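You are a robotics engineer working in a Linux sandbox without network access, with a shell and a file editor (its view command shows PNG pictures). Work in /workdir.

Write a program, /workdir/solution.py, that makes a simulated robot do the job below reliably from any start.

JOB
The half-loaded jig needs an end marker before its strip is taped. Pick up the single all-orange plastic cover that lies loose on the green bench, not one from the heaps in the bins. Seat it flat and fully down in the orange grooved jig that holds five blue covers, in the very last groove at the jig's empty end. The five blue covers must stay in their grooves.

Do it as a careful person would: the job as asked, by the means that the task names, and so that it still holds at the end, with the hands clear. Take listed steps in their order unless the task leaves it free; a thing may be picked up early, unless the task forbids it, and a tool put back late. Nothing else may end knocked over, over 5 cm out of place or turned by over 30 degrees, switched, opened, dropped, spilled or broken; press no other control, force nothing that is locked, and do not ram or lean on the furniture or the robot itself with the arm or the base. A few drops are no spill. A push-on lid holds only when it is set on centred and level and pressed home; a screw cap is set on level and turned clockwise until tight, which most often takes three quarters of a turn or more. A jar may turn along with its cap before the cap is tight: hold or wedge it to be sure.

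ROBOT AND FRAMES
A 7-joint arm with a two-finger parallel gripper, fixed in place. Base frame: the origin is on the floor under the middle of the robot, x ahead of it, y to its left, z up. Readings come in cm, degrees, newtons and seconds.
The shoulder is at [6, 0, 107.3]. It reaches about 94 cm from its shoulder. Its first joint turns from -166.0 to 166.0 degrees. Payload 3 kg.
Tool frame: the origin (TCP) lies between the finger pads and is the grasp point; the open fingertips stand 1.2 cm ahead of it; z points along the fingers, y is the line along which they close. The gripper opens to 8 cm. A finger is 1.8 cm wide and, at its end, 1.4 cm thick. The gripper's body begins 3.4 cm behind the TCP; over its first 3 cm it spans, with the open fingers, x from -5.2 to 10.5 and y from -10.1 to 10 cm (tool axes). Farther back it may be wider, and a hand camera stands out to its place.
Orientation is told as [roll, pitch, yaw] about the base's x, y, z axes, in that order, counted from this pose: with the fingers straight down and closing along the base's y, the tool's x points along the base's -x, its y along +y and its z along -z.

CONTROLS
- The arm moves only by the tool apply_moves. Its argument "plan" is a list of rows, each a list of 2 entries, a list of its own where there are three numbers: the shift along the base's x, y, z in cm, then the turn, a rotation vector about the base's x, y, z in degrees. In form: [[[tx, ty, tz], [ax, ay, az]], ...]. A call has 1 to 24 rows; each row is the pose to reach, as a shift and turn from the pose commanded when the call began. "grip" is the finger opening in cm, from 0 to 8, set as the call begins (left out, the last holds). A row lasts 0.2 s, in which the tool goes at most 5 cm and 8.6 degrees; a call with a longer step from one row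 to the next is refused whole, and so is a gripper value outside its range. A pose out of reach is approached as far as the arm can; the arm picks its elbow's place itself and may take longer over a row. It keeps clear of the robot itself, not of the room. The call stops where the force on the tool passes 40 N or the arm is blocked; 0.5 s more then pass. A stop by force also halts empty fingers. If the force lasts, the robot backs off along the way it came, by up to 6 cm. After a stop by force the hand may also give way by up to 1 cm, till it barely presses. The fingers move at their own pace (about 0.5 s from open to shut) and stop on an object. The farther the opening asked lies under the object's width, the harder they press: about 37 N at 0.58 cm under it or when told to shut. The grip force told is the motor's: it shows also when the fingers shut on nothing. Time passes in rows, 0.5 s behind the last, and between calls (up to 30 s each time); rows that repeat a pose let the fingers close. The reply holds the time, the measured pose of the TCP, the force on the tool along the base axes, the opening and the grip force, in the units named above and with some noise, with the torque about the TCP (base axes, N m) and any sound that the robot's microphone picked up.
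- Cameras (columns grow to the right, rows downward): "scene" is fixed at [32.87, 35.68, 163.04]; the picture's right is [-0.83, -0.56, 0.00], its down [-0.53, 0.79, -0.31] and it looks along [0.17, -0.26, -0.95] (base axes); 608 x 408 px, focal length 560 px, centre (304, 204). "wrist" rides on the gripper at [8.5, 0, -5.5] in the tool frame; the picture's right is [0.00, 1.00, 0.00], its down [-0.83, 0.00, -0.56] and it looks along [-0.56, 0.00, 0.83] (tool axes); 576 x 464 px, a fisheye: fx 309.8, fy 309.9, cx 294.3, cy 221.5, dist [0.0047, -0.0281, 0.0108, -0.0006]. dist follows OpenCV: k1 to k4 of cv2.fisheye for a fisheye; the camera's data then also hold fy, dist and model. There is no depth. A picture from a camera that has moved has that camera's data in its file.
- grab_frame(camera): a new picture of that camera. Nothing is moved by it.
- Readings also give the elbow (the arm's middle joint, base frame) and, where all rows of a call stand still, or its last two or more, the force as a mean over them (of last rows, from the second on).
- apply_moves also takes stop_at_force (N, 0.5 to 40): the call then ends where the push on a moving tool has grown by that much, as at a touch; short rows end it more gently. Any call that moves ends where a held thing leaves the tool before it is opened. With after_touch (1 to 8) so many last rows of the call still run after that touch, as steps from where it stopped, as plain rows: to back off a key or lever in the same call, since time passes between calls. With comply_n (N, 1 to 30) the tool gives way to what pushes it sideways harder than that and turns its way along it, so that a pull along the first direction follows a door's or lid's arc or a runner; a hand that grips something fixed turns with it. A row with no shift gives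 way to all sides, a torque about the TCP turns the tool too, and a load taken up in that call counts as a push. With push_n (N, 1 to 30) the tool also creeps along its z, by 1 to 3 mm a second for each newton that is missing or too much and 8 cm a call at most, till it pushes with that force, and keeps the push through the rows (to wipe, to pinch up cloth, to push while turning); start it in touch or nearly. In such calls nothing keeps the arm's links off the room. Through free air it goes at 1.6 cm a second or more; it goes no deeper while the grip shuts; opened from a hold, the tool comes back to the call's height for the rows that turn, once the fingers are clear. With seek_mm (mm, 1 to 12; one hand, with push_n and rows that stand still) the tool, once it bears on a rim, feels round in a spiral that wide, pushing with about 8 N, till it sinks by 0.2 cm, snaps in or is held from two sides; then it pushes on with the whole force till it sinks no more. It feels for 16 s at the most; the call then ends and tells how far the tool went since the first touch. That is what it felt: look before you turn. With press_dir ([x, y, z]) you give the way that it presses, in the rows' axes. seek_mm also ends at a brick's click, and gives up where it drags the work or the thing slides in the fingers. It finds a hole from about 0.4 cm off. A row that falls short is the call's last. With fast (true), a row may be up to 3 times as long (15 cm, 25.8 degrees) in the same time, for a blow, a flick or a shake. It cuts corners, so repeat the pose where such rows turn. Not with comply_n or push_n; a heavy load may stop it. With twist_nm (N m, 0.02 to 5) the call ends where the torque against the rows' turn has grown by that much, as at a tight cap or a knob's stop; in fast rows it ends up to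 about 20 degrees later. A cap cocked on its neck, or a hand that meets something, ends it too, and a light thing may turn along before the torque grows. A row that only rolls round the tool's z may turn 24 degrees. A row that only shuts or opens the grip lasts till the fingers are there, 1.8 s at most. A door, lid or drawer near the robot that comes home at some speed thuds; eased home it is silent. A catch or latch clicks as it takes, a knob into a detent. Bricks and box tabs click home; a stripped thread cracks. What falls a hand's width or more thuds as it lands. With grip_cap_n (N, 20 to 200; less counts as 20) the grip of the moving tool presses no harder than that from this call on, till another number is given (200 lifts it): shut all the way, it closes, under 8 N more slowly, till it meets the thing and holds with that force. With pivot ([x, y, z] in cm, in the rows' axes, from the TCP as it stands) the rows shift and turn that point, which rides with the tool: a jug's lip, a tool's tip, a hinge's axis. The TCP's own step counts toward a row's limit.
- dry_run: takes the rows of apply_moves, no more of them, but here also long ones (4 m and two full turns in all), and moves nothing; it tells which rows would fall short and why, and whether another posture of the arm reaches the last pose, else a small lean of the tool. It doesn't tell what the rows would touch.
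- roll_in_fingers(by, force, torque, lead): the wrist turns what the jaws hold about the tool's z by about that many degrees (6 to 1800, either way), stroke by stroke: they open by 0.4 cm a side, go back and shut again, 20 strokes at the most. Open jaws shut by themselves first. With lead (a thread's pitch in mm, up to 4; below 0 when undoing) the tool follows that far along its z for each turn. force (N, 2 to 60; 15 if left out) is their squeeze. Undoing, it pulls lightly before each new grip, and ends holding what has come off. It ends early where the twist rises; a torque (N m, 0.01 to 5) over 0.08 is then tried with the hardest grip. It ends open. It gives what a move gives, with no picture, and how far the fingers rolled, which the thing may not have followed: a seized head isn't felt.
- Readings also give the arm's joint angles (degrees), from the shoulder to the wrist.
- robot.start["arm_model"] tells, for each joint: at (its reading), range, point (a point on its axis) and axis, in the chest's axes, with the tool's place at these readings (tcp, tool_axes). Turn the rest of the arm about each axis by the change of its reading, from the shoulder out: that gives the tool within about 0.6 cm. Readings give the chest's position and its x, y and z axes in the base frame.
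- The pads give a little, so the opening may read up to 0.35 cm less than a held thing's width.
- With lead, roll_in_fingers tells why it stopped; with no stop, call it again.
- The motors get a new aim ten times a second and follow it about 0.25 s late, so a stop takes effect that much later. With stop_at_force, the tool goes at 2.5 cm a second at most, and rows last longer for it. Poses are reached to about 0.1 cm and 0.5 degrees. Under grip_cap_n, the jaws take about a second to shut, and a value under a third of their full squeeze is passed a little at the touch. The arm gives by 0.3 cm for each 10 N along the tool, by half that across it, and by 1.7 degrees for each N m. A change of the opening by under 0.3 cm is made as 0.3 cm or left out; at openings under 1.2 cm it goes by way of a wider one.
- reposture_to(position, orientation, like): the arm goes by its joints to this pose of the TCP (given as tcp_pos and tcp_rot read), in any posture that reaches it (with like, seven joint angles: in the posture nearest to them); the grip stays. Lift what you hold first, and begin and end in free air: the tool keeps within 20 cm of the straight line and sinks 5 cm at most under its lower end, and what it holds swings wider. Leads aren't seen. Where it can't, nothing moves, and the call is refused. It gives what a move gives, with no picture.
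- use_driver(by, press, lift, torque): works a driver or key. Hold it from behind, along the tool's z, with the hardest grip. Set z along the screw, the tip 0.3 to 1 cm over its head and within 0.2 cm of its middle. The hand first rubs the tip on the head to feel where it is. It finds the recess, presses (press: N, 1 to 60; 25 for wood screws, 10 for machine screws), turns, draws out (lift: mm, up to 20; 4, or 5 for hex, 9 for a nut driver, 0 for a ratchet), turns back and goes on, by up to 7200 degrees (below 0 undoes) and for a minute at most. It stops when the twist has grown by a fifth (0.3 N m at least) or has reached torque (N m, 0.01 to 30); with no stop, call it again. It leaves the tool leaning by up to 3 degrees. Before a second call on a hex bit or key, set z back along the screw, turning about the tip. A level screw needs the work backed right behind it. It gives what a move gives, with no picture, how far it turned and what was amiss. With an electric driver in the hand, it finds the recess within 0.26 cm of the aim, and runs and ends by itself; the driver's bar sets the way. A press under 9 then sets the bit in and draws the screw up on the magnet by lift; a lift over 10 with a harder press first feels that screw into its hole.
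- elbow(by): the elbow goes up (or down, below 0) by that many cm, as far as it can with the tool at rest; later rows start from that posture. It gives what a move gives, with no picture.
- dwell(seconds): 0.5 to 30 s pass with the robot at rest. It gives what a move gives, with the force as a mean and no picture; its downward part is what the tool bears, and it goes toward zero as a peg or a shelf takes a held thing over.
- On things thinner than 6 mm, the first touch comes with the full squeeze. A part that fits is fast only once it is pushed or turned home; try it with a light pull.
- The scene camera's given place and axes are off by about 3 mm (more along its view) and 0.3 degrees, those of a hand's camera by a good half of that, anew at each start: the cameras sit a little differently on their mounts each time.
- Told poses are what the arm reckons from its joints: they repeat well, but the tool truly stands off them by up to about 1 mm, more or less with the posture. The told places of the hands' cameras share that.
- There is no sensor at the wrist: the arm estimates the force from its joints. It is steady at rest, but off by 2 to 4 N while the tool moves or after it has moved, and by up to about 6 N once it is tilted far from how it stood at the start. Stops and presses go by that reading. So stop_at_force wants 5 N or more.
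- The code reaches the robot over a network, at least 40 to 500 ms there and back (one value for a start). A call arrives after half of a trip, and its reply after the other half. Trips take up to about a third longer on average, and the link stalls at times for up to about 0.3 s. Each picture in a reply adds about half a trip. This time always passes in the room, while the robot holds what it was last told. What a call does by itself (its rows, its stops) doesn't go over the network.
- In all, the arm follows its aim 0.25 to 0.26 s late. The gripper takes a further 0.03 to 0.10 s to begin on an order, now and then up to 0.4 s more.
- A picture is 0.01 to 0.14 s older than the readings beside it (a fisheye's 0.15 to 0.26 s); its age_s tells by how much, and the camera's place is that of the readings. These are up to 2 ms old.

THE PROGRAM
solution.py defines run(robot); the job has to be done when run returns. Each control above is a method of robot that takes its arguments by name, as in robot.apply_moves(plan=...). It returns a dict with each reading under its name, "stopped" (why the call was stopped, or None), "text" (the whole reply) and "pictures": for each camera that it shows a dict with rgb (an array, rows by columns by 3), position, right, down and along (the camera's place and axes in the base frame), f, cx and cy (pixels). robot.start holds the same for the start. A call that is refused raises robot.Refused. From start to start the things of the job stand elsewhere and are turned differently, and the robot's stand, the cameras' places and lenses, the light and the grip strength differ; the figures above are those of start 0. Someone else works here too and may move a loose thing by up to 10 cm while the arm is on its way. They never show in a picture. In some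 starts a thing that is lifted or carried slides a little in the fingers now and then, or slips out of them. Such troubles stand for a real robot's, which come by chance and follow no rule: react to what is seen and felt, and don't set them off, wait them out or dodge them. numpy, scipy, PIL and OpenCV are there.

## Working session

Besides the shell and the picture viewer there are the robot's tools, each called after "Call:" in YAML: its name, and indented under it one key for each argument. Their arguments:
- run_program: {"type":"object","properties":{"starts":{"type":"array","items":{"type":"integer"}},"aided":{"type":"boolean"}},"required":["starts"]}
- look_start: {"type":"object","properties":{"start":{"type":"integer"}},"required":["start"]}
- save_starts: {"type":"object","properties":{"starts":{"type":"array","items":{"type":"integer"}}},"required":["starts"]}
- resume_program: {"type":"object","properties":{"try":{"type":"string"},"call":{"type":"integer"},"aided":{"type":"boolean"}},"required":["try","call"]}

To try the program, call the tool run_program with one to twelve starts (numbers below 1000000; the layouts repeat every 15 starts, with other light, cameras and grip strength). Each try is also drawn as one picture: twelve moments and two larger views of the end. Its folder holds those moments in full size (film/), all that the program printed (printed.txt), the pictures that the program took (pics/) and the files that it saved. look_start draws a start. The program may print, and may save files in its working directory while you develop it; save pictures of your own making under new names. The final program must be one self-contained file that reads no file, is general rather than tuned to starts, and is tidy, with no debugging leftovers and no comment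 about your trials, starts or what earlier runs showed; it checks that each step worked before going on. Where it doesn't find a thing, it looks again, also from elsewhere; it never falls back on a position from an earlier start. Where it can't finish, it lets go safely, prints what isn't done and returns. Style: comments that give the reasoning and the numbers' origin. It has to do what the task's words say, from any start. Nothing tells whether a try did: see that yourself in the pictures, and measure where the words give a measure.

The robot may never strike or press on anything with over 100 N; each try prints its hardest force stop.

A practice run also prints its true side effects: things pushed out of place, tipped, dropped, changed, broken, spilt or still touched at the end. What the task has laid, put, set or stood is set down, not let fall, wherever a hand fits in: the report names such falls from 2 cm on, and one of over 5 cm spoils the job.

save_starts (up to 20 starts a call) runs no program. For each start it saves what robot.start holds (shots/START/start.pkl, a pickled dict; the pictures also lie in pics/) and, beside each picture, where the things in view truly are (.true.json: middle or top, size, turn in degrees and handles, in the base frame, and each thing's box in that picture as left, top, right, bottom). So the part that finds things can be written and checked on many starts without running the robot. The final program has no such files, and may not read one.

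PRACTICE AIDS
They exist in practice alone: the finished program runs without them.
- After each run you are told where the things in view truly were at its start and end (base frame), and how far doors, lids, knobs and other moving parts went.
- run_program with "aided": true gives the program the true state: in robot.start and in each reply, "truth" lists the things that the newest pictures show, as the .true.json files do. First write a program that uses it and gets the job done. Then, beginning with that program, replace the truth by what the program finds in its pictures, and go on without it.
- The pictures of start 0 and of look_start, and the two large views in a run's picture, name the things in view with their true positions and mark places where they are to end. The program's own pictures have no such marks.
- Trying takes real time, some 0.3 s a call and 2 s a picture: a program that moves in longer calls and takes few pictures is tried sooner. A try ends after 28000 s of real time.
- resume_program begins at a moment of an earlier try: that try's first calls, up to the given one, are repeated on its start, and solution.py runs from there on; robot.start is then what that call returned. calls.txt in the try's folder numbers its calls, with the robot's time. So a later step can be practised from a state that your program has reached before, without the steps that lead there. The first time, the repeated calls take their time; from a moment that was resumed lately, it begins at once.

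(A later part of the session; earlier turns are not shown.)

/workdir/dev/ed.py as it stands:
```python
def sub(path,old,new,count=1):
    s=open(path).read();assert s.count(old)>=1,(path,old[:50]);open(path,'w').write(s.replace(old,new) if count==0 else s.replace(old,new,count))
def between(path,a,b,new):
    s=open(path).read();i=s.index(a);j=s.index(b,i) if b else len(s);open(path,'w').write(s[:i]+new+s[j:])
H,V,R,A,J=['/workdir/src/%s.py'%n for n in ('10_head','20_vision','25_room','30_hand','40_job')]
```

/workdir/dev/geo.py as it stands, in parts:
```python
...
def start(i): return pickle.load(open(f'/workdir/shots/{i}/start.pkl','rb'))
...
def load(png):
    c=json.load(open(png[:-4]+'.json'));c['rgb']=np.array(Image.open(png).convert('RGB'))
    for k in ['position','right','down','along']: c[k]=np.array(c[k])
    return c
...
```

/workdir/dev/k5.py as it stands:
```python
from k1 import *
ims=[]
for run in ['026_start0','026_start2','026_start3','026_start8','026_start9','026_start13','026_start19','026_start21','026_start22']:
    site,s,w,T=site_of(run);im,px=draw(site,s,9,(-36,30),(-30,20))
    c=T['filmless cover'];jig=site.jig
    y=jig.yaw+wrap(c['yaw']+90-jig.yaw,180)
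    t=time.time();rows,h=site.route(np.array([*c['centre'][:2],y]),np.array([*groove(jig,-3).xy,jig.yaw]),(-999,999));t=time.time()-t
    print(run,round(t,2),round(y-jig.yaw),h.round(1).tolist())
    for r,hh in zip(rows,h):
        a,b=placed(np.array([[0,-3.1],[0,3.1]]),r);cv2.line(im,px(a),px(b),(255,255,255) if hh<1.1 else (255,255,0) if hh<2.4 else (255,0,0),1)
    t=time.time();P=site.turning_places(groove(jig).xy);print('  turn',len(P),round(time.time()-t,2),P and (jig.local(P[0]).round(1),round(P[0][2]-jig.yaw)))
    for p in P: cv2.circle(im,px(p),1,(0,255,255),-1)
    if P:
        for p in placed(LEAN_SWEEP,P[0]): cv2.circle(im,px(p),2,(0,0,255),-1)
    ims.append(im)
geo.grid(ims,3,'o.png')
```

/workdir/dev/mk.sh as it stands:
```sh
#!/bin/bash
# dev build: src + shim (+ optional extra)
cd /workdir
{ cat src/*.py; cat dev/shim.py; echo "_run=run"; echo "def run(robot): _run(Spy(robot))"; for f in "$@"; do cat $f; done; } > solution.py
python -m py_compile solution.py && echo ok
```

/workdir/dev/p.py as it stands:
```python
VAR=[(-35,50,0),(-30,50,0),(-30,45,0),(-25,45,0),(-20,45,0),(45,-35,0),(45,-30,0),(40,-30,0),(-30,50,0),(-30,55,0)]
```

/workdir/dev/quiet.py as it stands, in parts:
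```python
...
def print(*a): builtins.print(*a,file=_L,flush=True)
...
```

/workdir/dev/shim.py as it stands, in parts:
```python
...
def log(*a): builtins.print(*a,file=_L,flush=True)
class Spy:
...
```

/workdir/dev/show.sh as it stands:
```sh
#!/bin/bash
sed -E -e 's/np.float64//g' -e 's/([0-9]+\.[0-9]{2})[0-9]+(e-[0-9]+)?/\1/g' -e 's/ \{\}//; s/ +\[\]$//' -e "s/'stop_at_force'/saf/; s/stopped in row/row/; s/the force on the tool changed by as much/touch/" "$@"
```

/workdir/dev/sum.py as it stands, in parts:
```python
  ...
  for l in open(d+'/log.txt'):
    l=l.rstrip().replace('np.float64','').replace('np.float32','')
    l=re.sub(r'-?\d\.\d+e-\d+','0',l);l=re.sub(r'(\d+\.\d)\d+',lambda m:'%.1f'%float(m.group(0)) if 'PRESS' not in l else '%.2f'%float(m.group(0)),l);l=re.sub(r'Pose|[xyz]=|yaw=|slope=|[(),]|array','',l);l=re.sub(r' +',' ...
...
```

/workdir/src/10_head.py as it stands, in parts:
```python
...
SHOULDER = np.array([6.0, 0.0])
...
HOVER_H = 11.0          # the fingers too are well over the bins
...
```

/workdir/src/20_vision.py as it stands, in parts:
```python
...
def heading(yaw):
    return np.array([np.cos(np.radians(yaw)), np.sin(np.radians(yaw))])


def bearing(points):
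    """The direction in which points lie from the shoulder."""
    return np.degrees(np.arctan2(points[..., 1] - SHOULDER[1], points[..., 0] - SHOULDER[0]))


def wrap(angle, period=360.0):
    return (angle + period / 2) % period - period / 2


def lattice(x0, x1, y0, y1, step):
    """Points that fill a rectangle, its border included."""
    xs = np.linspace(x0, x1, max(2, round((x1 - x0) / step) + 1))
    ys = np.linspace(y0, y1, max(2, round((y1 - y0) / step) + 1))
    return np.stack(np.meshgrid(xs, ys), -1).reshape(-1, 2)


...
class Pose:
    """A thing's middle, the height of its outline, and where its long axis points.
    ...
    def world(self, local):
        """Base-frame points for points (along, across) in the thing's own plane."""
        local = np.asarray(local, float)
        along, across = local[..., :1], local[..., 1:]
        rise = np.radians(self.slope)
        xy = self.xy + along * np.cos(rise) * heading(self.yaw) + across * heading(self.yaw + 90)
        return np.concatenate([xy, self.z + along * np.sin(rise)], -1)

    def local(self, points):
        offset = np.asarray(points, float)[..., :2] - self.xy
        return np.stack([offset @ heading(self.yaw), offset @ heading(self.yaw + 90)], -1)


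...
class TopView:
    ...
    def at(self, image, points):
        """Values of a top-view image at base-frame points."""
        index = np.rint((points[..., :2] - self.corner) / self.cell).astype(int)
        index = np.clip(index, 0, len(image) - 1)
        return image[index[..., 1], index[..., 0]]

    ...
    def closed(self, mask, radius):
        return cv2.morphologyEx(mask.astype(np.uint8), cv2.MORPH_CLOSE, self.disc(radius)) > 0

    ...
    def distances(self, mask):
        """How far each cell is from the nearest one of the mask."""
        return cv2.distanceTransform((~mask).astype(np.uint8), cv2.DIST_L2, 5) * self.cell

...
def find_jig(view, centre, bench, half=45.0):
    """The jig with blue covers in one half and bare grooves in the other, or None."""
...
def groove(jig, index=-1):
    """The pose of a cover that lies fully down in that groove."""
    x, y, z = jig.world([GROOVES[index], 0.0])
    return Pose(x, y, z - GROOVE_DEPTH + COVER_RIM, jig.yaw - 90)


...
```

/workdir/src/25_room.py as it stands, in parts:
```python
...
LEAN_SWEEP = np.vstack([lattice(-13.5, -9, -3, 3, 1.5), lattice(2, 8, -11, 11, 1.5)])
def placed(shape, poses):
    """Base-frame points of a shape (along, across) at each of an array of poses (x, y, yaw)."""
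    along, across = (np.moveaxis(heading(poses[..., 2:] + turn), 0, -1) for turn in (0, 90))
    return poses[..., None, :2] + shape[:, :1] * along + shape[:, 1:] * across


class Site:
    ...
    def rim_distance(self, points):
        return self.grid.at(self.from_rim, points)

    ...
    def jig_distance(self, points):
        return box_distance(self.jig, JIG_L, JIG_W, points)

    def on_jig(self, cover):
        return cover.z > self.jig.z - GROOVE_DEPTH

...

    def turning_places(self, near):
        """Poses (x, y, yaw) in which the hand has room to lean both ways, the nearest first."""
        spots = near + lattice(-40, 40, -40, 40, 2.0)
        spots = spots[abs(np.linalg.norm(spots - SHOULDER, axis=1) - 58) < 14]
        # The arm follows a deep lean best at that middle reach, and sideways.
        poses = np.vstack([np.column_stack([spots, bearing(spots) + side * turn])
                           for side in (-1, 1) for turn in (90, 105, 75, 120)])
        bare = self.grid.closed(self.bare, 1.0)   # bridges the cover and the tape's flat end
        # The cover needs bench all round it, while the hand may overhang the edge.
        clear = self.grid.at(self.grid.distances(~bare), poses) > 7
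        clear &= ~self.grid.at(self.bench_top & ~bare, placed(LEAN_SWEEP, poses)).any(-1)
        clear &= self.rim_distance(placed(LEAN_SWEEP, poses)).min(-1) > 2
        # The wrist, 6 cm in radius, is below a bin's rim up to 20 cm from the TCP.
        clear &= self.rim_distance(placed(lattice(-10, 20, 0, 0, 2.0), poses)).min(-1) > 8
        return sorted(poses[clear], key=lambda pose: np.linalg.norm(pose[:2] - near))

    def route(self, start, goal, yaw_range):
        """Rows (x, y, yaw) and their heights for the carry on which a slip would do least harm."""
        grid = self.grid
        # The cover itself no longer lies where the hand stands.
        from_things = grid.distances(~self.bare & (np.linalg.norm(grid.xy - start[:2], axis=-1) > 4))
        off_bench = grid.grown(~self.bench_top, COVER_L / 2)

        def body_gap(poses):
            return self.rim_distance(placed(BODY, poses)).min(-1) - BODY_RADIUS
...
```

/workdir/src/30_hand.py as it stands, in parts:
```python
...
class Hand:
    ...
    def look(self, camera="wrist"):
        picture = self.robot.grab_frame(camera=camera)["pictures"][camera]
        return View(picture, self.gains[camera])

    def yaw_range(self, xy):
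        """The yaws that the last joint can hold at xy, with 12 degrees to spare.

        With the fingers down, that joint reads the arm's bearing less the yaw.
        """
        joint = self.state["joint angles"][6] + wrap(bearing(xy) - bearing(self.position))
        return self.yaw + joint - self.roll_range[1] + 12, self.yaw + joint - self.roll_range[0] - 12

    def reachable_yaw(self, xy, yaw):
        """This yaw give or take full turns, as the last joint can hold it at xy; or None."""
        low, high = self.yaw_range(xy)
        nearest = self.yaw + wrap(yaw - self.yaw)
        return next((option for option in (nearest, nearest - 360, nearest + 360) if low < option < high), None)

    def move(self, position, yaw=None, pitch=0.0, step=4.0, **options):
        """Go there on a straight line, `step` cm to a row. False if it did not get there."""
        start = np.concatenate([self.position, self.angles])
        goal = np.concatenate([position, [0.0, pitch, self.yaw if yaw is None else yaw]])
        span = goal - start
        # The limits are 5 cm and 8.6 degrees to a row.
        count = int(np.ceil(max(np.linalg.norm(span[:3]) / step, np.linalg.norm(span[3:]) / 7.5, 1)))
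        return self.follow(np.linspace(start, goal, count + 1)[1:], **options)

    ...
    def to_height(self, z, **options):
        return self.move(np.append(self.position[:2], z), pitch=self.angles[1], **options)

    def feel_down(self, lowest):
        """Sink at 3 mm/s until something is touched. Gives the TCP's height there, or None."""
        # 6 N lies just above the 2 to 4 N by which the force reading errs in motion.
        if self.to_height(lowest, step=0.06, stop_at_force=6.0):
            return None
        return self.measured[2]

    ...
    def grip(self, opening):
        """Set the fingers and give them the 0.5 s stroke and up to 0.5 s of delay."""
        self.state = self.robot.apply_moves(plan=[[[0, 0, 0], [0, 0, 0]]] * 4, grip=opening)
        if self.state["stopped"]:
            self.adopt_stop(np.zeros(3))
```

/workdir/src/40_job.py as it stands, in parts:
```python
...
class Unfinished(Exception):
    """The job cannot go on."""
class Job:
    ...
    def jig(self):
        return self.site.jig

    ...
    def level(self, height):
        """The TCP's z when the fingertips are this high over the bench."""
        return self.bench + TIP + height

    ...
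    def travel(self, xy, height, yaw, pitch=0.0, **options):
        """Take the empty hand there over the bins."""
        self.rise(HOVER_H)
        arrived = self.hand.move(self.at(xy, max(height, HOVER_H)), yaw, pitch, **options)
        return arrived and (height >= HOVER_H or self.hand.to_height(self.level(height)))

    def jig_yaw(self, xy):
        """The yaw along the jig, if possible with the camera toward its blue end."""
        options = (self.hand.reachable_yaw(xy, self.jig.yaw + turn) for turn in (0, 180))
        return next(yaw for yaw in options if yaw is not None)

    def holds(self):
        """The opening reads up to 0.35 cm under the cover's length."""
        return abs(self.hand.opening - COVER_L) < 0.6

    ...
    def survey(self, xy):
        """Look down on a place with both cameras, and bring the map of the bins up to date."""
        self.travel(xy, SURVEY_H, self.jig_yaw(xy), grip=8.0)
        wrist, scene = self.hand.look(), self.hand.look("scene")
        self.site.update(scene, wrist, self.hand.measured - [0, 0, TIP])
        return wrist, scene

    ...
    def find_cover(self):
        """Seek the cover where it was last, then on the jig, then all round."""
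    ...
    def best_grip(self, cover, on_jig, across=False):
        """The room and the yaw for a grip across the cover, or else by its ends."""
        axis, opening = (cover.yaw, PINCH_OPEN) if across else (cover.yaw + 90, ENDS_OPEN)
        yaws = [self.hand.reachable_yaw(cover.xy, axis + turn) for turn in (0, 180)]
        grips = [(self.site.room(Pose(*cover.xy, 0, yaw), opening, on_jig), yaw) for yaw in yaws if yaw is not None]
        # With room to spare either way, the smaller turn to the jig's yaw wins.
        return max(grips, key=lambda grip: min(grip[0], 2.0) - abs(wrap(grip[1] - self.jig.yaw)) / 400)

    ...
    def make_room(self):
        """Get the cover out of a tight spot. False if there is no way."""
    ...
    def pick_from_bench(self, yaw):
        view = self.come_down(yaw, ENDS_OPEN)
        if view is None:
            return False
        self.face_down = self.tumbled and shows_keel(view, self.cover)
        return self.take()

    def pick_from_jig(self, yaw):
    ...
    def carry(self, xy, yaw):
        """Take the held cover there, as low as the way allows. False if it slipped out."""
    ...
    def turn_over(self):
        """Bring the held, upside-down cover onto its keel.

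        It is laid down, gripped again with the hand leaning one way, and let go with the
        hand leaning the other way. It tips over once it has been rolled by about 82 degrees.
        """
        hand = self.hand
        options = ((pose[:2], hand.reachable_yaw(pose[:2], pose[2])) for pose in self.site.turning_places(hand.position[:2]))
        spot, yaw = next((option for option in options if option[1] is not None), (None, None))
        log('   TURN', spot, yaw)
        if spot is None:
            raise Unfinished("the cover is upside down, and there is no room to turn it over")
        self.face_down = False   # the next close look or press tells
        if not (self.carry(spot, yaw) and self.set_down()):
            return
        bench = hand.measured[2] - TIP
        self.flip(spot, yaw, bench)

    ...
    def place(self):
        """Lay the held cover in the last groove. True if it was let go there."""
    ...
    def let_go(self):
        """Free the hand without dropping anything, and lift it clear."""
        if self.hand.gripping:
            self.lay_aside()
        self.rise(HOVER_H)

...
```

View /workdir/dev/o.png

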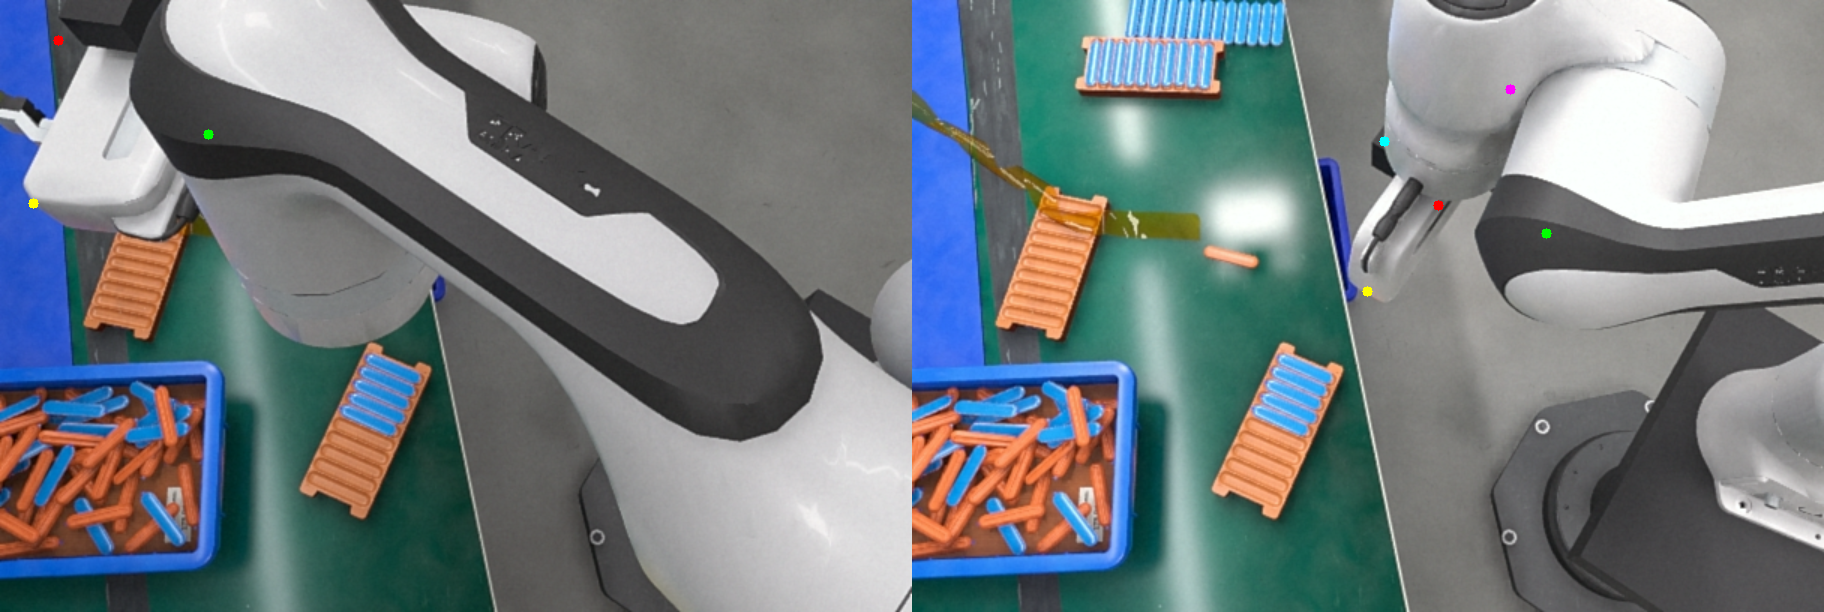

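```bash
cd /workdir/dev; python - <<'EOF'
from ed import *
between(R,'    def turning_places','    def route','''    def turning_place(self, near):
        """A pose (x, y, yaw) in which the hand has room to lean both ways; or None."""
        grid = self.grid
        spots = near + lattice(-40, 40, -40, 40, 1.0)
        # The cover needs bench all round it. The arm follows a deep lean best at middle reach, and sideways.
        spots = spots[(grid.at(grid.distances(~self.bench_top), spots) > 8)
                      & (abs(np.linalg.norm(spots - SHOULDER, axis=1) - 58) < 15)]
        poses = np.vstack([np.column_stack([spots, bearing(spots) + side * turn])
                           for side in (-1, 1) for turn in (75, 90, 105, 120)])
        sweep = placed(LEAN_SWEEP, poses)
        # The wrist, 6 cm in radius, is below a bin's rim up to 20 cm from the TCP.
        clear = ((np.minimum(self.jig_distance(sweep), self.rim_distance(sweep) - 1).min(-1) > 0.5)
                 & (self.rim_distance(placed(lattice(-10, 20, 0, 0, 2.0), poses)).min(-1) > 8)
                 & grid.at(grid.closed(self.bare, 1.0), placed(lattice(-4, 4, -5, 5, 1.0), poses)).all(-1))
        # What else is not bare may be glare or lie flat, but is best left alone.
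        cost = np.linalg.norm(poses[:, :2] - near, axis=1) + 2 * grid.at(self.bench_top & ~self.bare, sweep).sum(-1)
        return poses[clear][cost[clear].argmin()] if clear.any() else None

''')
between(J,'        options = ((pose[:2]','        self.face_down = False   # the next','''        place = self.site.turning_place(hand.position[:2])
        if place is None:
            raise Unfinished("the cover is upside down, and there is no room to turn it over")
        spot, yaw = place[:2], hand.reachable_yaw(place[:2], place[2])
        log('   TURN', self.jig.local(spot), yaw - self.jig.yaw)
''')
sub('k5.py',"P=site.turning_places(groove(jig).xy);","P=[q for q in (site.turning_place(groove(jig).xy),site.turning_place(np.array(c['centre'][:2]))) if q is not None];")
sub('k5.py',"P and (jig.local(P[0]).round(1),round(P[0][2]-jig.yaw))","[(jig.local(q).round(1),round(q[2]-jig.yaw),round(q[2]-bearing(q)),round(np.linalg.norm(q[:2]-SHOULDER))) for q in P]")
sub('k5.py',"print(run,round(t,2),round(y-jig.yaw),h.round(1).tolist())","pass")
EOF
python k5.py
cat > e11.py <<'EOF'
def run(robot):
    global FLIP,FLIP_OFF
    R=Spy(robot);job=Job(R);H=job.hand;rng=np.random.default_rng(1)
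    job.find_jig();home=job.jig.world([18.5,5.0])[:2]
    def truth():
        job.travel(home+0*heading(0),HOVER_H+4,job.jig_yaw(home),grip=8.0);H.look()
        if not R.fresh: job.survey(home)
        return R.truth['filmless']
    def grab():
        for _ in range(4):
            try: job.find_cover()
            except Unfinished: raise SystemExit
            room,yaw=job.best_grip(job.cover,job.site.on_jig(job.cover))
            if room<0 and job.make_room(): job.let_go();continue
            job.tumbled=True
            if job.pick_from_jig(yaw) if job.site.on_jig(job.cover) else job.pick_from_bench(yaw): return
            job.let_go()
        raise SystemExit
    def quick(c):
        xy=np.array(c['centre'][:2]);y=job.jig.yaw+wrap(c['yaw']+90-job.jig.yaw,180)
        if np.linalg.norm(xy-home)>5: return grab()
        job.travel(xy,HOVER_H,y,grip=7.6);H.to_height(job.level(.5));H.feel_down(job.level(-.5));H.grip(0)
        if not job.holds(): job.let_go();grab()
    c=R.truth['filmless'];grab();todo=list(VAR)
    for _ in range(4*len(VAR)):
        if not todo: break
        if c['tilt']>90:
            FLIP,FLIP_OFF=todo[0][:2],todo[0][2];todo.pop(0);seen=job.face_down
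            job.turn_over();at=H.position[:2].copy();y=H.yaw;c=truth()
            log('RES',FLIP,FLIP_OFF,'keel seen',seen,'->',c['tilt'],Pose(*at,0,y).local(c['centre']).round(1),R.fresh)
        else:
            job.carry(home,job.jig_yaw(home));h=rng.uniform(2,4.5);H.move(job.at(home,h),pitch=rng.uniform(30,55));H.grip(8);c=truth();log('DROP',round(h,1),c['tilt'])
        grab() if c['tilt']>90 else quick(c)
    job.let_go()
EOF
cd ..; echo "VAR=[(-30,60,0.1),(-30,60,0.1),(-30,60,-0.1),(-30,60,0.3),(-25,65,0.1),(-25,65,0.1),(-30,55,0.1),(-30,50,0.1)]" > dev/p.py; bash dev/mk.sh dev/p.py dev/e11.py
```

```text
  turn 2 0.19 [(array([17. ,  6.2]), -168, -120, 55), (array([16.7,  6.4]), -168, -120, 55)]
  turn 2 0.17 [(array([16.5,  6.8]), -171, -120, 58), (array([-13.9, -11.8]), 35, 120, 65)]
  turn 2 0.13 [(array([16. ,  7.6]), -152, -105, 63), (array([-16.9, -10. ]), -201, -120, 65)]
  turn 2 0.13 [(array([16.5,  6.8]), -172, -120, 63), (array([16.6,  8.1]), -171, -120, 62)]
  turn 2 0.15 [(array([16.5,  6.8]), -167, -120, 59), (array([-15.4, -10.9]), 38, 120, 61)]
  turn 2 0.09 [(array([16.5,  6.8]), -168, -120, 69), (array([-17. , -11.1]), -170, -90, 70)]
  turn 2 0.19 [(array([17.1,  7.2]), -172, -120, 59), (array([-14.2, -11.1]), 34, 120, 65)]
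  turn 2 0.09 [(array([16.5,  6.8]), -172, -120, 68), (array([-17.5, -10.8]), 21, 105, 72)]
  turn 2 0.15 [(array([16.5,  6.8]), -168, -120, 64), (array([-13.9, -15.7]), 40, 120, 71)]
ok
```

Call:
run_program:
  starts: [9,19]
  aided: true

```text
start 9: the program crashed; ended at 130 s after 74 calls; force stops 0; side effects: reject cover is still touched; picture: runs/028_start9/film.png
truly, at the start (base frame, cm): filmless cover middle [33.2, 57.5, 76.2], turned 100.0 degrees; tenth groove of jig 2 top [9.1, 58.1, 77.3], turned 55.0 degrees; plastic cover middle [15.3, 54.1, 77.6], turned 55.0 degrees; plastic cover middle [16.3, 53.0, 77.6], turned 55.0 degrees; grooved jig number 2 middle [14.6, 54.3, 76.8], turned 55.0 degrees; plastic cover middle [17.7, 52.3, 77.6], turned 55.0 degrees; plastic cover middle [18.9, 51.5, 77.6], turned 55.0 degrees; plastic cover middle [10.8, 71.6, 81.9], turned -176.0 degrees; plastic cover middle [20.1, 50.7, 77.6], turned 55.0 degrees; plastic cover middle [16.7, 70.6, 82.2], turned -173.0 degrees; plastic cover middle [16.3, 71.5, 82.6], turned 137.0 degrees; plastic cover middle [18.1, 72.4, 84.2], turned 8.0 degrees; plastic cover middle [8.9, 74.0, 82.4], turned 31.0 degrees; plastic cover middle [16.8, 73.4, 83.7], turned -95.0 degrees; plastic cover middle [17.4, 72.9, 83.2], turned -66.0 degrees; plastic cover middle [15.7, 73.8, 82.4], turned 148.0 degrees
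truly, at the end (base frame, cm): filmless cover middle [-1.8, 59.0, 76.5], turned 55.0 degrees; tenth groove of jig 2 top [9.1, 58.1, 77.3], turned 55.0 degrees; grooved jig number 2 middle [14.6, 54.3, 76.8], turned 55.0 degrees; plastic cover middle [15.3, 54.1, 77.6], turned 55.0 degrees; plastic cover middle [10.8, 71.6, 81.9], turned -176.0 degrees; plastic cover middle [8.9, 74.0, 82.4], turned 31.0 degrees; plastic cover middle [16.3, 53.0, 77.6], turned 55.0 degrees; plastic cover middle [8.4, 75.3, 81.9], turned 124.0 degrees; batch ticket pad middle [-22.0, 56.0, 76.4], turned -3.0 degrees; plastic cover middle [17.7, 52.3, 77.6], turned 55.0 degrees; batch ticket pad middle [-21.0, 68.0, 76.4], turned 4.0 degrees; plastic cover middle [18.9, 51.5, 77.6], turned 55.0 degrees; plastic cover middle [16.7, 70.6, 82.2], turned -173.0 degrees; plastic cover middle [16.3, 71.5, 82.6], turned 137.0 degrees; plastic cover middle [11.4, 77.4, 81.9], turned -19.0 degrees; plastic cover middle [15.7, 73.8, 82.4], turned 148.0 degrees
Traceback (most recent call last):
  File "solution.py", line 1269, in run
    job.turn_over();at=H.position[:2].copy();y=H.yaw;c=truth()
    ~~~~~~~~~~~~~^^
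  File "solution.py", line 1077, in turn_over
    log('   TURN', self.jig.local(spot), yaw - self.jig.yaw)
                                         ~~~~^~~~~~~~~~~~~~
TypeError: unsupported operand type(s) for -: 'NoneType' and 'float'

start 19: the program crashed; ended at 146 s after 68 calls; force stops 0; side effects: reject cover is still touched; picture: runs/028_start19/film.png
truly, at the start (base frame, cm): filmless cover middle [67.2, 19.5, 76.2], turned 143.0 degrees; tenth groove of jig 2 top [54.6, 34.7, 77.3], turned 11.0 degrees; plastic cover middle [57.1, 21.6, 77.6], turned 11.0 degrees; plastic cover middle [56.8, 23.1, 77.6], turned 11.0 degrees; plastic cover middle [56.6, 24.5, 77.6], turned 11.0 degrees; plastic cover middle [56.1, 26.0, 77.6], turned 11.0 degrees; plastic cover middle [56.1, 27.5, 77.6], turned 11.0 degrees; grooved jig number 2 middle [55.8, 28.2, 76.8], turned 11.0 degrees
truly, at the end (base frame, cm): filmless cover middle [50.1, 39.6, 76.6], turned -170.0 degrees; tenth groove of jig 2 top [54.6, 34.7, 77.3], turned 11.0 degrees; grooved jig number 2 middle [55.8, 28.2, 76.8], turned 11.0 degrees; plastic cover middle [56.1, 27.5, 77.6], turned 11.0 degrees; plastic cover middle [56.1, 26.0, 77.6], turned 11.0 degrees; plastic cover middle [65.3, 43.0, 81.9], turned 139.0 degrees; plastic cover middle [56.6, 24.5, 77.6], turned 11.0 degrees; plastic cover middle [65.7, 46.0, 82.4], turned -14.0 degrees; plastic cover middle [56.8, 23.1, 77.6], turned 11.0 degrees; plastic cover middle [66.2, 47.3, 81.9], turned 79.0 degrees; plastic cover middle [68.8, 38.2, 82.2], turned 142.0 degrees; plastic cover middle [57.1, 21.6, 77.6], turned 11.0 degrees; plastic cover middle [69.2, 39.0, 82.6], turned 92.0 degrees;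 plastic cover middle [70.4, 41.1, 82.4], turned 103.0 degrees; plastic cover middle [69.9, 46.7, 81.9], turned -64.0 degrees; plastic cover middle [70.9, 39.3, 83.2], turned -111.0 degrees
Traceback (most recent call last):
  File "solution.py", line 1269, in run
    job.turn_over();at=H.position[:2].copy();y=H.yaw;c=truth()
    ~~~~~~~~~~~~~^^
  File "solution.py", line 1077, in turn_over
    log('   TURN', self.jig.local(spot), yaw - self.jig.yaw)
                                         ~~~~^~~~~~~~~~~~~~
TypeError: unsupported operand type(s) for -: 'NoneType' and 'float'
```

```bash
cd /workdir; python -c "
import pickle;s=pickle.load(open('shots/9/start.pkl','rb'));print(s['arm_model']['range'],s['joint angles'],s['tcp_pos'],s['tcp_rot'])
s=pickle.load(open('shots/19/start.pkl','rb'));print(s['joint angles'],s['tcp_pos'],s['tcp_rot'])"; grep -h "ROUTE\|DROP" runs/028_*/log.txt | cut -c1-200; bash dev/show.sh runs/028_start9/log.txt | cut -c1-150 | sed -n 24,36p
```

```text
[[-164.0, 164.0], [-99.0, 99.0], [-164.0, 164.0], [6.0, 174.0], [-164.0, 164.0], [-33.0, 179.0], [-209.0, 119.0]] [81.9, -2.2, 7.6, 125.5, 0.3, 56.7, 89.2] [6.42, 52.43, 104.29] [0.0, 0.0, 0.1]
[1.0, -15.7, 0.6, 144.7, 0.3, 51.1, 1.5] [49.18, 1.23, 101.52] [0.0, 0.0, 0.0]
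   ROUTE [1.0, 1.0, 1.0, 1.3, 2.3, 2.3, 2.3, 2.3, 2.3, 2.3, 2.3, 2.3, 2.3, 2.3, 2.3, 2.3, 2.3, 2.3, 2.3, 2.3, 2.3, 1.3, 1.0, 1.0, 1.0, 1.0, 1.0, 1.0, 1.0, 1.0, 1.0, 1.0]
DROP 3.3 180
   ROUTE [1.0, 1.0, 1.0, 1.0, 1.0, 1.0, 1.0, 1.0, 1.0, 1.0, 1.0, 1.0, 1.0, 1.3, 2.3, 2.3, 2.3, 2.3, 2.3, 2.3, 2.3, 2.3, 2.3, 2.3, 2.3, 2.3, 2.3, 2.3, 1.3, 1.0, 1.0, 1.0, 1.0, 1.0, 1.0, 1.0, 1.0, 1.0, 
DROP 3.3 0
   ROUTE [1.0, 1.0, 1.0, 1.0]
DROP 2.4 0
   ROUTE [1.0, 1.0, 1.0]
DROP 2.8 180
   cover Pose(x=(33.07), y=(57.32), z=(76.39), yaw=(99.51), slope=(-5.15))
  [20] t=31 [33.07, 57.29, 77.23] [0.0, 0.0, -170.2] F [2.0, 0.1, -2.4] w 6.04 41.4 {'grip': 0.0}
   ROUTE [1.0, 1.0, 1.0, 1.0, 1.0, 1.0, 1.0, 1.0, 1.0, 1.0, 1.0, 1.0, 1.0, 1.3, 2.3, 2.3, 2.3, 2.3, 2.3, 2.3, 2.3, 2.3, 2.3, 2.3, 2.3, 2.3, 2.3, 2.3, 
  [21] t=33 [33.04, 57.28, 78.2] [0.0, 0.0, -170.2] F [2.4, 1.1, -0.9] w 6.04 41.1
  [22] t=38 [12.11, 59.51, 79.54] [0.0, 0.3, 85.5] F [2.5, -2.0, -0.8] w 6.04 41.4
  [23] t=42 [-3.77, 60.59, 78.22] [-0.2, 0.3, 145.2] F [3.0, -0.8, -0.7] w 0.0 21.6 row 20: the held thing left the tool; the command ['heard: thud']
  [24] t=45 [-3.69, 60.62, 80.52] [-0.1, 53.8, 145.0] F [2.0, 1.5, 0.3] w 0.0 21.6
  [25] t=47 [-3.68, 60.63, 80.53] [-0.1, 53.8, 145.0] F [1.9, 1.5, 0.4] w 7.97 0.1 {'grip': 8}
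  [26] t=49 [-3.74, 60.64, 88.25] [-0.1, 53.7, 145.0] F [0.5, 1.5, 0.2] w 7.97 0.0
  [27] t=52 [-3.69, 60.58, 92.23] [0.0, 0.0, 145.6] F [3.0, 0.0, -1.0] w 7.97 0.0 {'grip': 8.0}
  [28] look wrist T [-4.3, 59.6, 76.2] y43 t0 z[76.0, 76.5] rel(-6.5,11.8)
DROP 3.3 0
  [29] t=53 [-4.27, 59.6, 88.3] [0.0, 0.0, 132.9] F [2.3, 0.2, -1.4] w 7.6 0.1 {'grip': 7.6}
```

```bash
cd /workdir/dev; python - <<'EOF'
from ed import *
sub(R,'''    def turning_place(self, near):
        """A pose (x, y, yaw) in which the hand has room to lean both ways; or None."""''','''    def turning_places(self, near):
        """Poses (x, y, yaw) in which the hand has room to lean both ways, the best first."""''')
sub(R,'return poses[clear][cost[clear].argmin()] if clear.any() else None','return poses[clear][cost[clear].argsort()]')
between(J,'        place = self.site.turning_place(',"        log('   TURN'",'''        for place in self.site.turning_places(hand.position[:2]):
            spot, yaw = place[:2], hand.reachable_yaw(place[:2], place[2], spare=35.0)   # a lean uses some up
            if yaw is not None:
                break
        else:
            raise Unfinished("the cover is upside down, and there is no room to turn it over")
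''')
between(A,'    def yaw_range','    def move(','''    def yaw_range(self, xy, spare=12.0):
        """The yaws that the last joint can hold at xy.

        With the fingers down, that joint reads the arm's bearing less the yaw.
        """
        joint = self.state["joint angles"][6] + wrap(bearing(xy) - bearing(self.position))
        return self.yaw + joint - self.roll_range[1] + spare, self.yaw + joint - self.roll_range[0] - spare

    def reachable_yaw(self, xy, yaw, spare=12.0):
        """This yaw give or take full turns, as the last joint can hold it at xy; or None."""
        low, high = self.yaw_range(xy, spare)
        nearest = self.yaw + wrap(yaw - self.yaw)
        return next((option for option in (nearest, nearest - 360, nearest + 360) if low < option < high), None)

''')
sub('k5.py',"(site.turning_place(groove(jig).xy),site.turning_place(np.array(c['centre'][:2])))","[next((q for q in site.turning_places(n) if q[2]-bearing(q)>-80),None) for n in (groove(jig).xy,np.array(c['centre'][:2]))]")
EOF
python k5.py; cd ..; bash dev/mk.sh dev/p.py dev/e11.py
```

```text
  turn 2 0.19 [(array([18.7, 10. ]), 61, 105, 54), (array([18.3,  9.2]), 60, 105, 54)]
  turn 2 0.16 [(array([17. , 13.2]), 28, 75, 54), (array([-13.9, -11.8]), 35, 120, 65)]
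  turn 2 0.13 [(array([18.7, 10.7]), 61, 105, 62), (array([-17.7, -10.5]), 23, 105, 65)]
  turn 2 0.13 [(array([16.5, 10.4]), 70, 120, 60), (array([16.3, 10.3]), 70, 120, 60)]
  turn 2 0.15 [(array([22.1,  5.8]), 31, 75, 63), (array([-15.4, -10.9]), 38, 120, 61)]
  turn 2 0.1 [(array([18.4,  9.3]), 60, 105, 68), (array([-14. , -10.2]), 43, 120, 70)]
  turn 2 0.19 [(array([17.2, 13.3]), 27, 75, 55), (array([-14.2, -11.1]), 34, 120, 65)]
  turn 2 0.09 [(array([17. , 13.2]), 27, 75, 64), (array([-17.5, -10.8]), 21, 105, 72)]
  turn 2 0.14 [(array([18.7, 10.7]), 61, 105, 63), (array([-13.9, -15.7]), 40, 120, 71)]
ok
```

Call:
run_program:
  starts: [9,19]
  aided: true

```text
start 9: the program ran to its end; ended at 897 s after 483 calls; force stops 0; side effects: cover bin was pushed out of place; picture: runs/029_start9/film.png
truly, at the start (base frame, cm): filmless cover middle [33.2, 57.5, 76.2], turned 100.0 degrees; tenth groove of jig 2 top [9.1, 58.1, 77.3], turned 55.0 degrees; plastic cover middle [15.3, 54.1, 77.6], turned 55.0 degrees; plastic cover middle [16.3, 53.0, 77.6], turned 55.0 degrees; grooved jig number 2 middle [14.6, 54.3, 76.8], turned 55.0 degrees; plastic cover middle [17.7, 52.3, 77.6], turned 55.0 degrees; plastic cover middle [18.9, 51.5, 77.6], turned 55.0 degrees; plastic cover middle [10.8, 71.6, 81.9], turned -176.0 degrees; plastic cover middle [20.1, 50.7, 77.6], turned 55.0 degrees; plastic cover middle [16.7, 70.6, 82.2], turned -173.0 degrees; plastic cover middle [16.3, 71.5, 82.6], turned 137.0 degrees; plastic cover middle [18.1, 72.4, 84.2], turned 8.0 degrees; plastic cover middle [8.9, 74.0, 82.4], turned 31.0 degrees; plastic cover middle [16.8, 73.4, 83.7], turned -95.0 degrees; plastic cover middle [17.4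, 72.9, 83.2], turned -66.0 degrees; plastic cover middle [15.7, 73.8, 82.4], turned 148.0 degrees
truly, at the end (base frame, cm): filmless cover middle [-1.2, 59.4, 76.2], turned -47.0 degrees; tenth groove of jig 2 top [7.4, 57.0, 77.3], turned 62.0 degrees; grooved jig number 2 middle [13.4, 53.9, 76.8], turned 62.0 degrees; plastic cover middle [14.1, 53.7, 77.6], turned 63.0 degrees; plastic cover middle [-3.8, 78.2, 82.9], turned 178.0 degrees; plastic cover middle [-5.4, 78.2, 81.9], turned -153.0 degrees; plastic cover middle [-4.4, 79.3, 84.0], turned -43.0 degrees; plastic cover middle [15.3, 52.8, 77.6], turned 63.0 degrees; plastic cover middle [-3.9, 80.2, 83.0], turned -125.0 degrees; plastic cover middle [-5.4, 80.4, 83.2], turned -124.0 degrees; plastic cover middle [16.7, 52.3, 77.6], turned 63.0 degrees; plastic cover middle [-7.9, 79.7, 82.2], turned 129.0 degrees; plastic cover middle [-5.3, 81.1, 83.7], turned -152.0 degrees; plastic cover middle [1.4, 81.1, 82.4], turned 40.0 degrees; plastic cover middle [3.2, 80.8, 82.4], turned 40.0 degrees; plastic cover middle [-7.3, 80.9, 82.5], turned 80.0 degrees

start 19: the program ran to its end; ended at 764 s after 376 calls; force stops 1, the hardest at 40 N; side effects: none; picture: runs/029_start19/film.png
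truly, at the start (base frame, cm): filmless cover middle [67.2, 19.5, 76.2], turned 143.0 degrees; tenth groove of jig 2 top [54.6, 34.7, 77.3], turned 11.0 degrees; plastic cover middle [57.1, 21.6, 77.6], turned 11.0 degrees; plastic cover middle [56.8, 23.1, 77.6], turned 11.0 degrees; plastic cover middle [56.6, 24.5, 77.6], turned 11.0 degrees; plastic cover middle [56.1, 26.0, 77.6], turned 11.0 degrees; plastic cover middle [56.1, 27.5, 77.6], turned 11.0 degrees; grooved jig number 2 middle [55.8, 28.2, 76.8], turned 11.0 degrees
truly, at the end (base frame, cm): filmless cover middle [41.1, 41.4, 76.2], turned -142.0 degrees; tenth groove of jig 2 top [54.6, 34.7, 77.3], turned 11.0 degrees; batch ticket pad middle [31.0, 55.2, 76.4], turned -48.0 degrees; grooved jig number 2 middle [55.8, 28.2, 76.8], turned 11.0 degrees; plastic cover middle [56.1, 27.5, 77.6], turned 11.0 degrees; plastic cover middle [56.1, 26.0, 77.6], turned 11.0 degrees; batch ticket pad middle [40.3, 62.9, 76.4], turned -41.0 degrees; plastic cover middle [65.3, 43.0, 81.9], turned 139.0 degrees; plastic cover middle [56.6, 24.5, 77.6], turned 11.0 degrees; plastic cover middle [65.7, 46.0, 82.4], turned -14.0 degrees; plastic cover middle [56.8, 23.1, 77.6], turned 11.0 degrees; plastic cover middle [66.2, 47.3, 81.9], turned 79.0 degrees; plastic cover middle [57.1, 21.6, 77.6], turned 11.0 degrees; plastic cover middle [68.8, 38.2, 82.2], turned 142.0 degrees; plastic cover middle [69.2, 39.0, 82.6], turned 92.0 degrees; plastic cover middle [70.4, 41.1, 82.4], turned 103.0 degrees
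```

```bash
cd /workdir; for r in 9 19; do echo == $r; grep -h "RES\|DROP\|TURN\|DRAG\|LIFT\|BLOCKED\|MOVED\|passed its\|left the tool" runs/029_start$r/log.txt | sed 's/np.float64//g' | cut -c1-170; done
```

```text
== 9
  [22] t=35 [28.82, 57.86, 78.23] [-0.3, 0.1, 154.3] F [2.3, 0.1, -2.2] w 0.0 29.7 {} stopped in row 6: the held thing left the tool; the commande []
DROP 3.3 0
  [48] t=76 [23.45, 60.31, 78.22] [0.2, -0.1, 138.8] F [0.5, 1.2, -0.1] w 0.0 21.3 {} stopped in row 7: the held thing left the tool; the commande []
DROP 2.4 0
DROP 2.8 0
DROP 4.1 0
  [98] t=163 [-3.66, 60.59, 79.39] [0.1, 14.9, 145.5] F [2.1, 1.0, -0.3] w 0.0 30.7 {} stopped in row 3: the held thing left the tool; the commande []
DROP 3.4 0
  [108] t=182 [-3.64, 60.85, 78.74] [-0.3, -0.2, 145.1] F [4.2, 0.6, 5.7] w 0.43 41.1 {} stopped in row 8: the held thing left the tool; the commande []
DROP 3.9 0
  [119] t=204 [-5.18, 55.54, 78.22] [0.0, -0.3, 108.9] F [2.7, 0.8, -0.5] w 0.0 29.4 {} stopped in row 9: the held thing left the tool; the commande []
DROP 2.8 0
DROP 2.8 0
DROP 2.3 180
   TURN [16.25993444  5.1502644 ] 72.1277131257917
  [175] t=308 [-1.97, 59.16, 78.62] [0.2, 6.2, -142.8] F [1.4, 0.6, -1.5] w 5.02 0.0 {} stopped in row 6: the held thing left the tool; the commande []
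RES (-30, 60) 0.1 keel seen True -> 0 [-2.4  1.4] True
  [187] t=333 [-3.74, 60.6, 79.61] [0.1, 32.5, 145.6] F [2.5, 3.2, 0.4] w 0.0 31.9 {} stopped in row 5: the held thing left the tool; the commande []
DROP 2.5 180
   TURN [18.21100016  5.98259053] 74.0280773571462
RES (-30, 60) 0.1 keel seen True -> 180 [-1.6 -0.1] True
   TURN [17.77900159  4.52587612] 57.79000793327859
RES (-30, 60) -0.1 keel seen True -> 0 [-0.4 -0. ] True
DROP 3.9 0
DROP 3.2 180
   TURN [15.83434192  5.26447831] 71.89706216379156
RES (-30, 60) 0.3 keel seen True -> 0 [-0.3  0. ] True
DROP 4.4 180
   TURN [16.27761362  5.27862169] 72.22298813649309
RES (-25, 65) 0.1 keel seen True -> 0 [-0.   0.1] True
DROP 3.4 0
DROP 2.4 180
   TURN [16.22132074  5.10100929] 72.06857622530103
  [392] t=726 [-3.07, 58.24, 78.28] [-0.2, -0.1, -179.5] F [1.1, 0.6, -1.9] w 0.0 31.5 {} stopped in row 8: the held thing left the tool; the commande []
RES (-25, 65) 0.1 keel seen True -> 180 [0.6 0.6] True
   TURN [16.77832843  7.72978906] 74.2093858622338
RES (-30, 55) 0.1 keel seen True -> 180 [-1.9 -0.1] True
   TURN [16.29430026  6.09921806] 72.76987770191269
RES (-30, 50) 0.1 keel seen True -> 180 [-1.8 -0.1] True
== 19
DROP 3.3 180
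   TURN [17.19847408 12.89316139] 26.302201123375013
RES (-30, 60) 0.1 keel seen True -> 180 [-1.9 -0.1] True
   TURN [16.82673284 12.93455799] 26.03747444982413
  [83] t=168 [39.99, 42.66, 77.27] [0.0, 0.0, 126.7] F [-0.7, 0.6, 1.6] w 7.63 0.1 {'grip': 7.6} stopped in row 1: the force on the tool passed its limit at  []
RES (-30, 60) 0.1 keel seen True -> 0 [-0.4 -0. ] True
DROP 2.4 180
   TURN [17.41642527 12.95246906] 26.513914771837747
RES (-30, 60) -0.1 keel seen True -> 0 [-0.4 -0. ] True
DROP 2.8 180
   TURN [17.44900393 12.89372396] 26.49875797554067
RES (-30, 60) 0.3 keel seen True -> 180 [-1.6  1. ] True
   TURN [17.87065479 12.94321742] 26.86050363288099
RES (-25, 65) 0.1 keel seen True -> 180 [-2.1 -0.2] True
   TURN [17.43465378 12.84324812] 26.452718866406983
RES (-25, 65) 0.1 keel seen True -> 0 [-0.1 -0.1] True
DROP 4.1 180
   TURN [17.46728124 12.93634578] 26.54247804575199
RES (-30, 55) 0.1 keel seen True -> 180 [-1.9 -0. ] True
   TURN [17.03709582 12.98503616] 26.238650434213767
RES (-30, 50) 0.1 keel seen True -> 180 [-2.  -0.1] True
```

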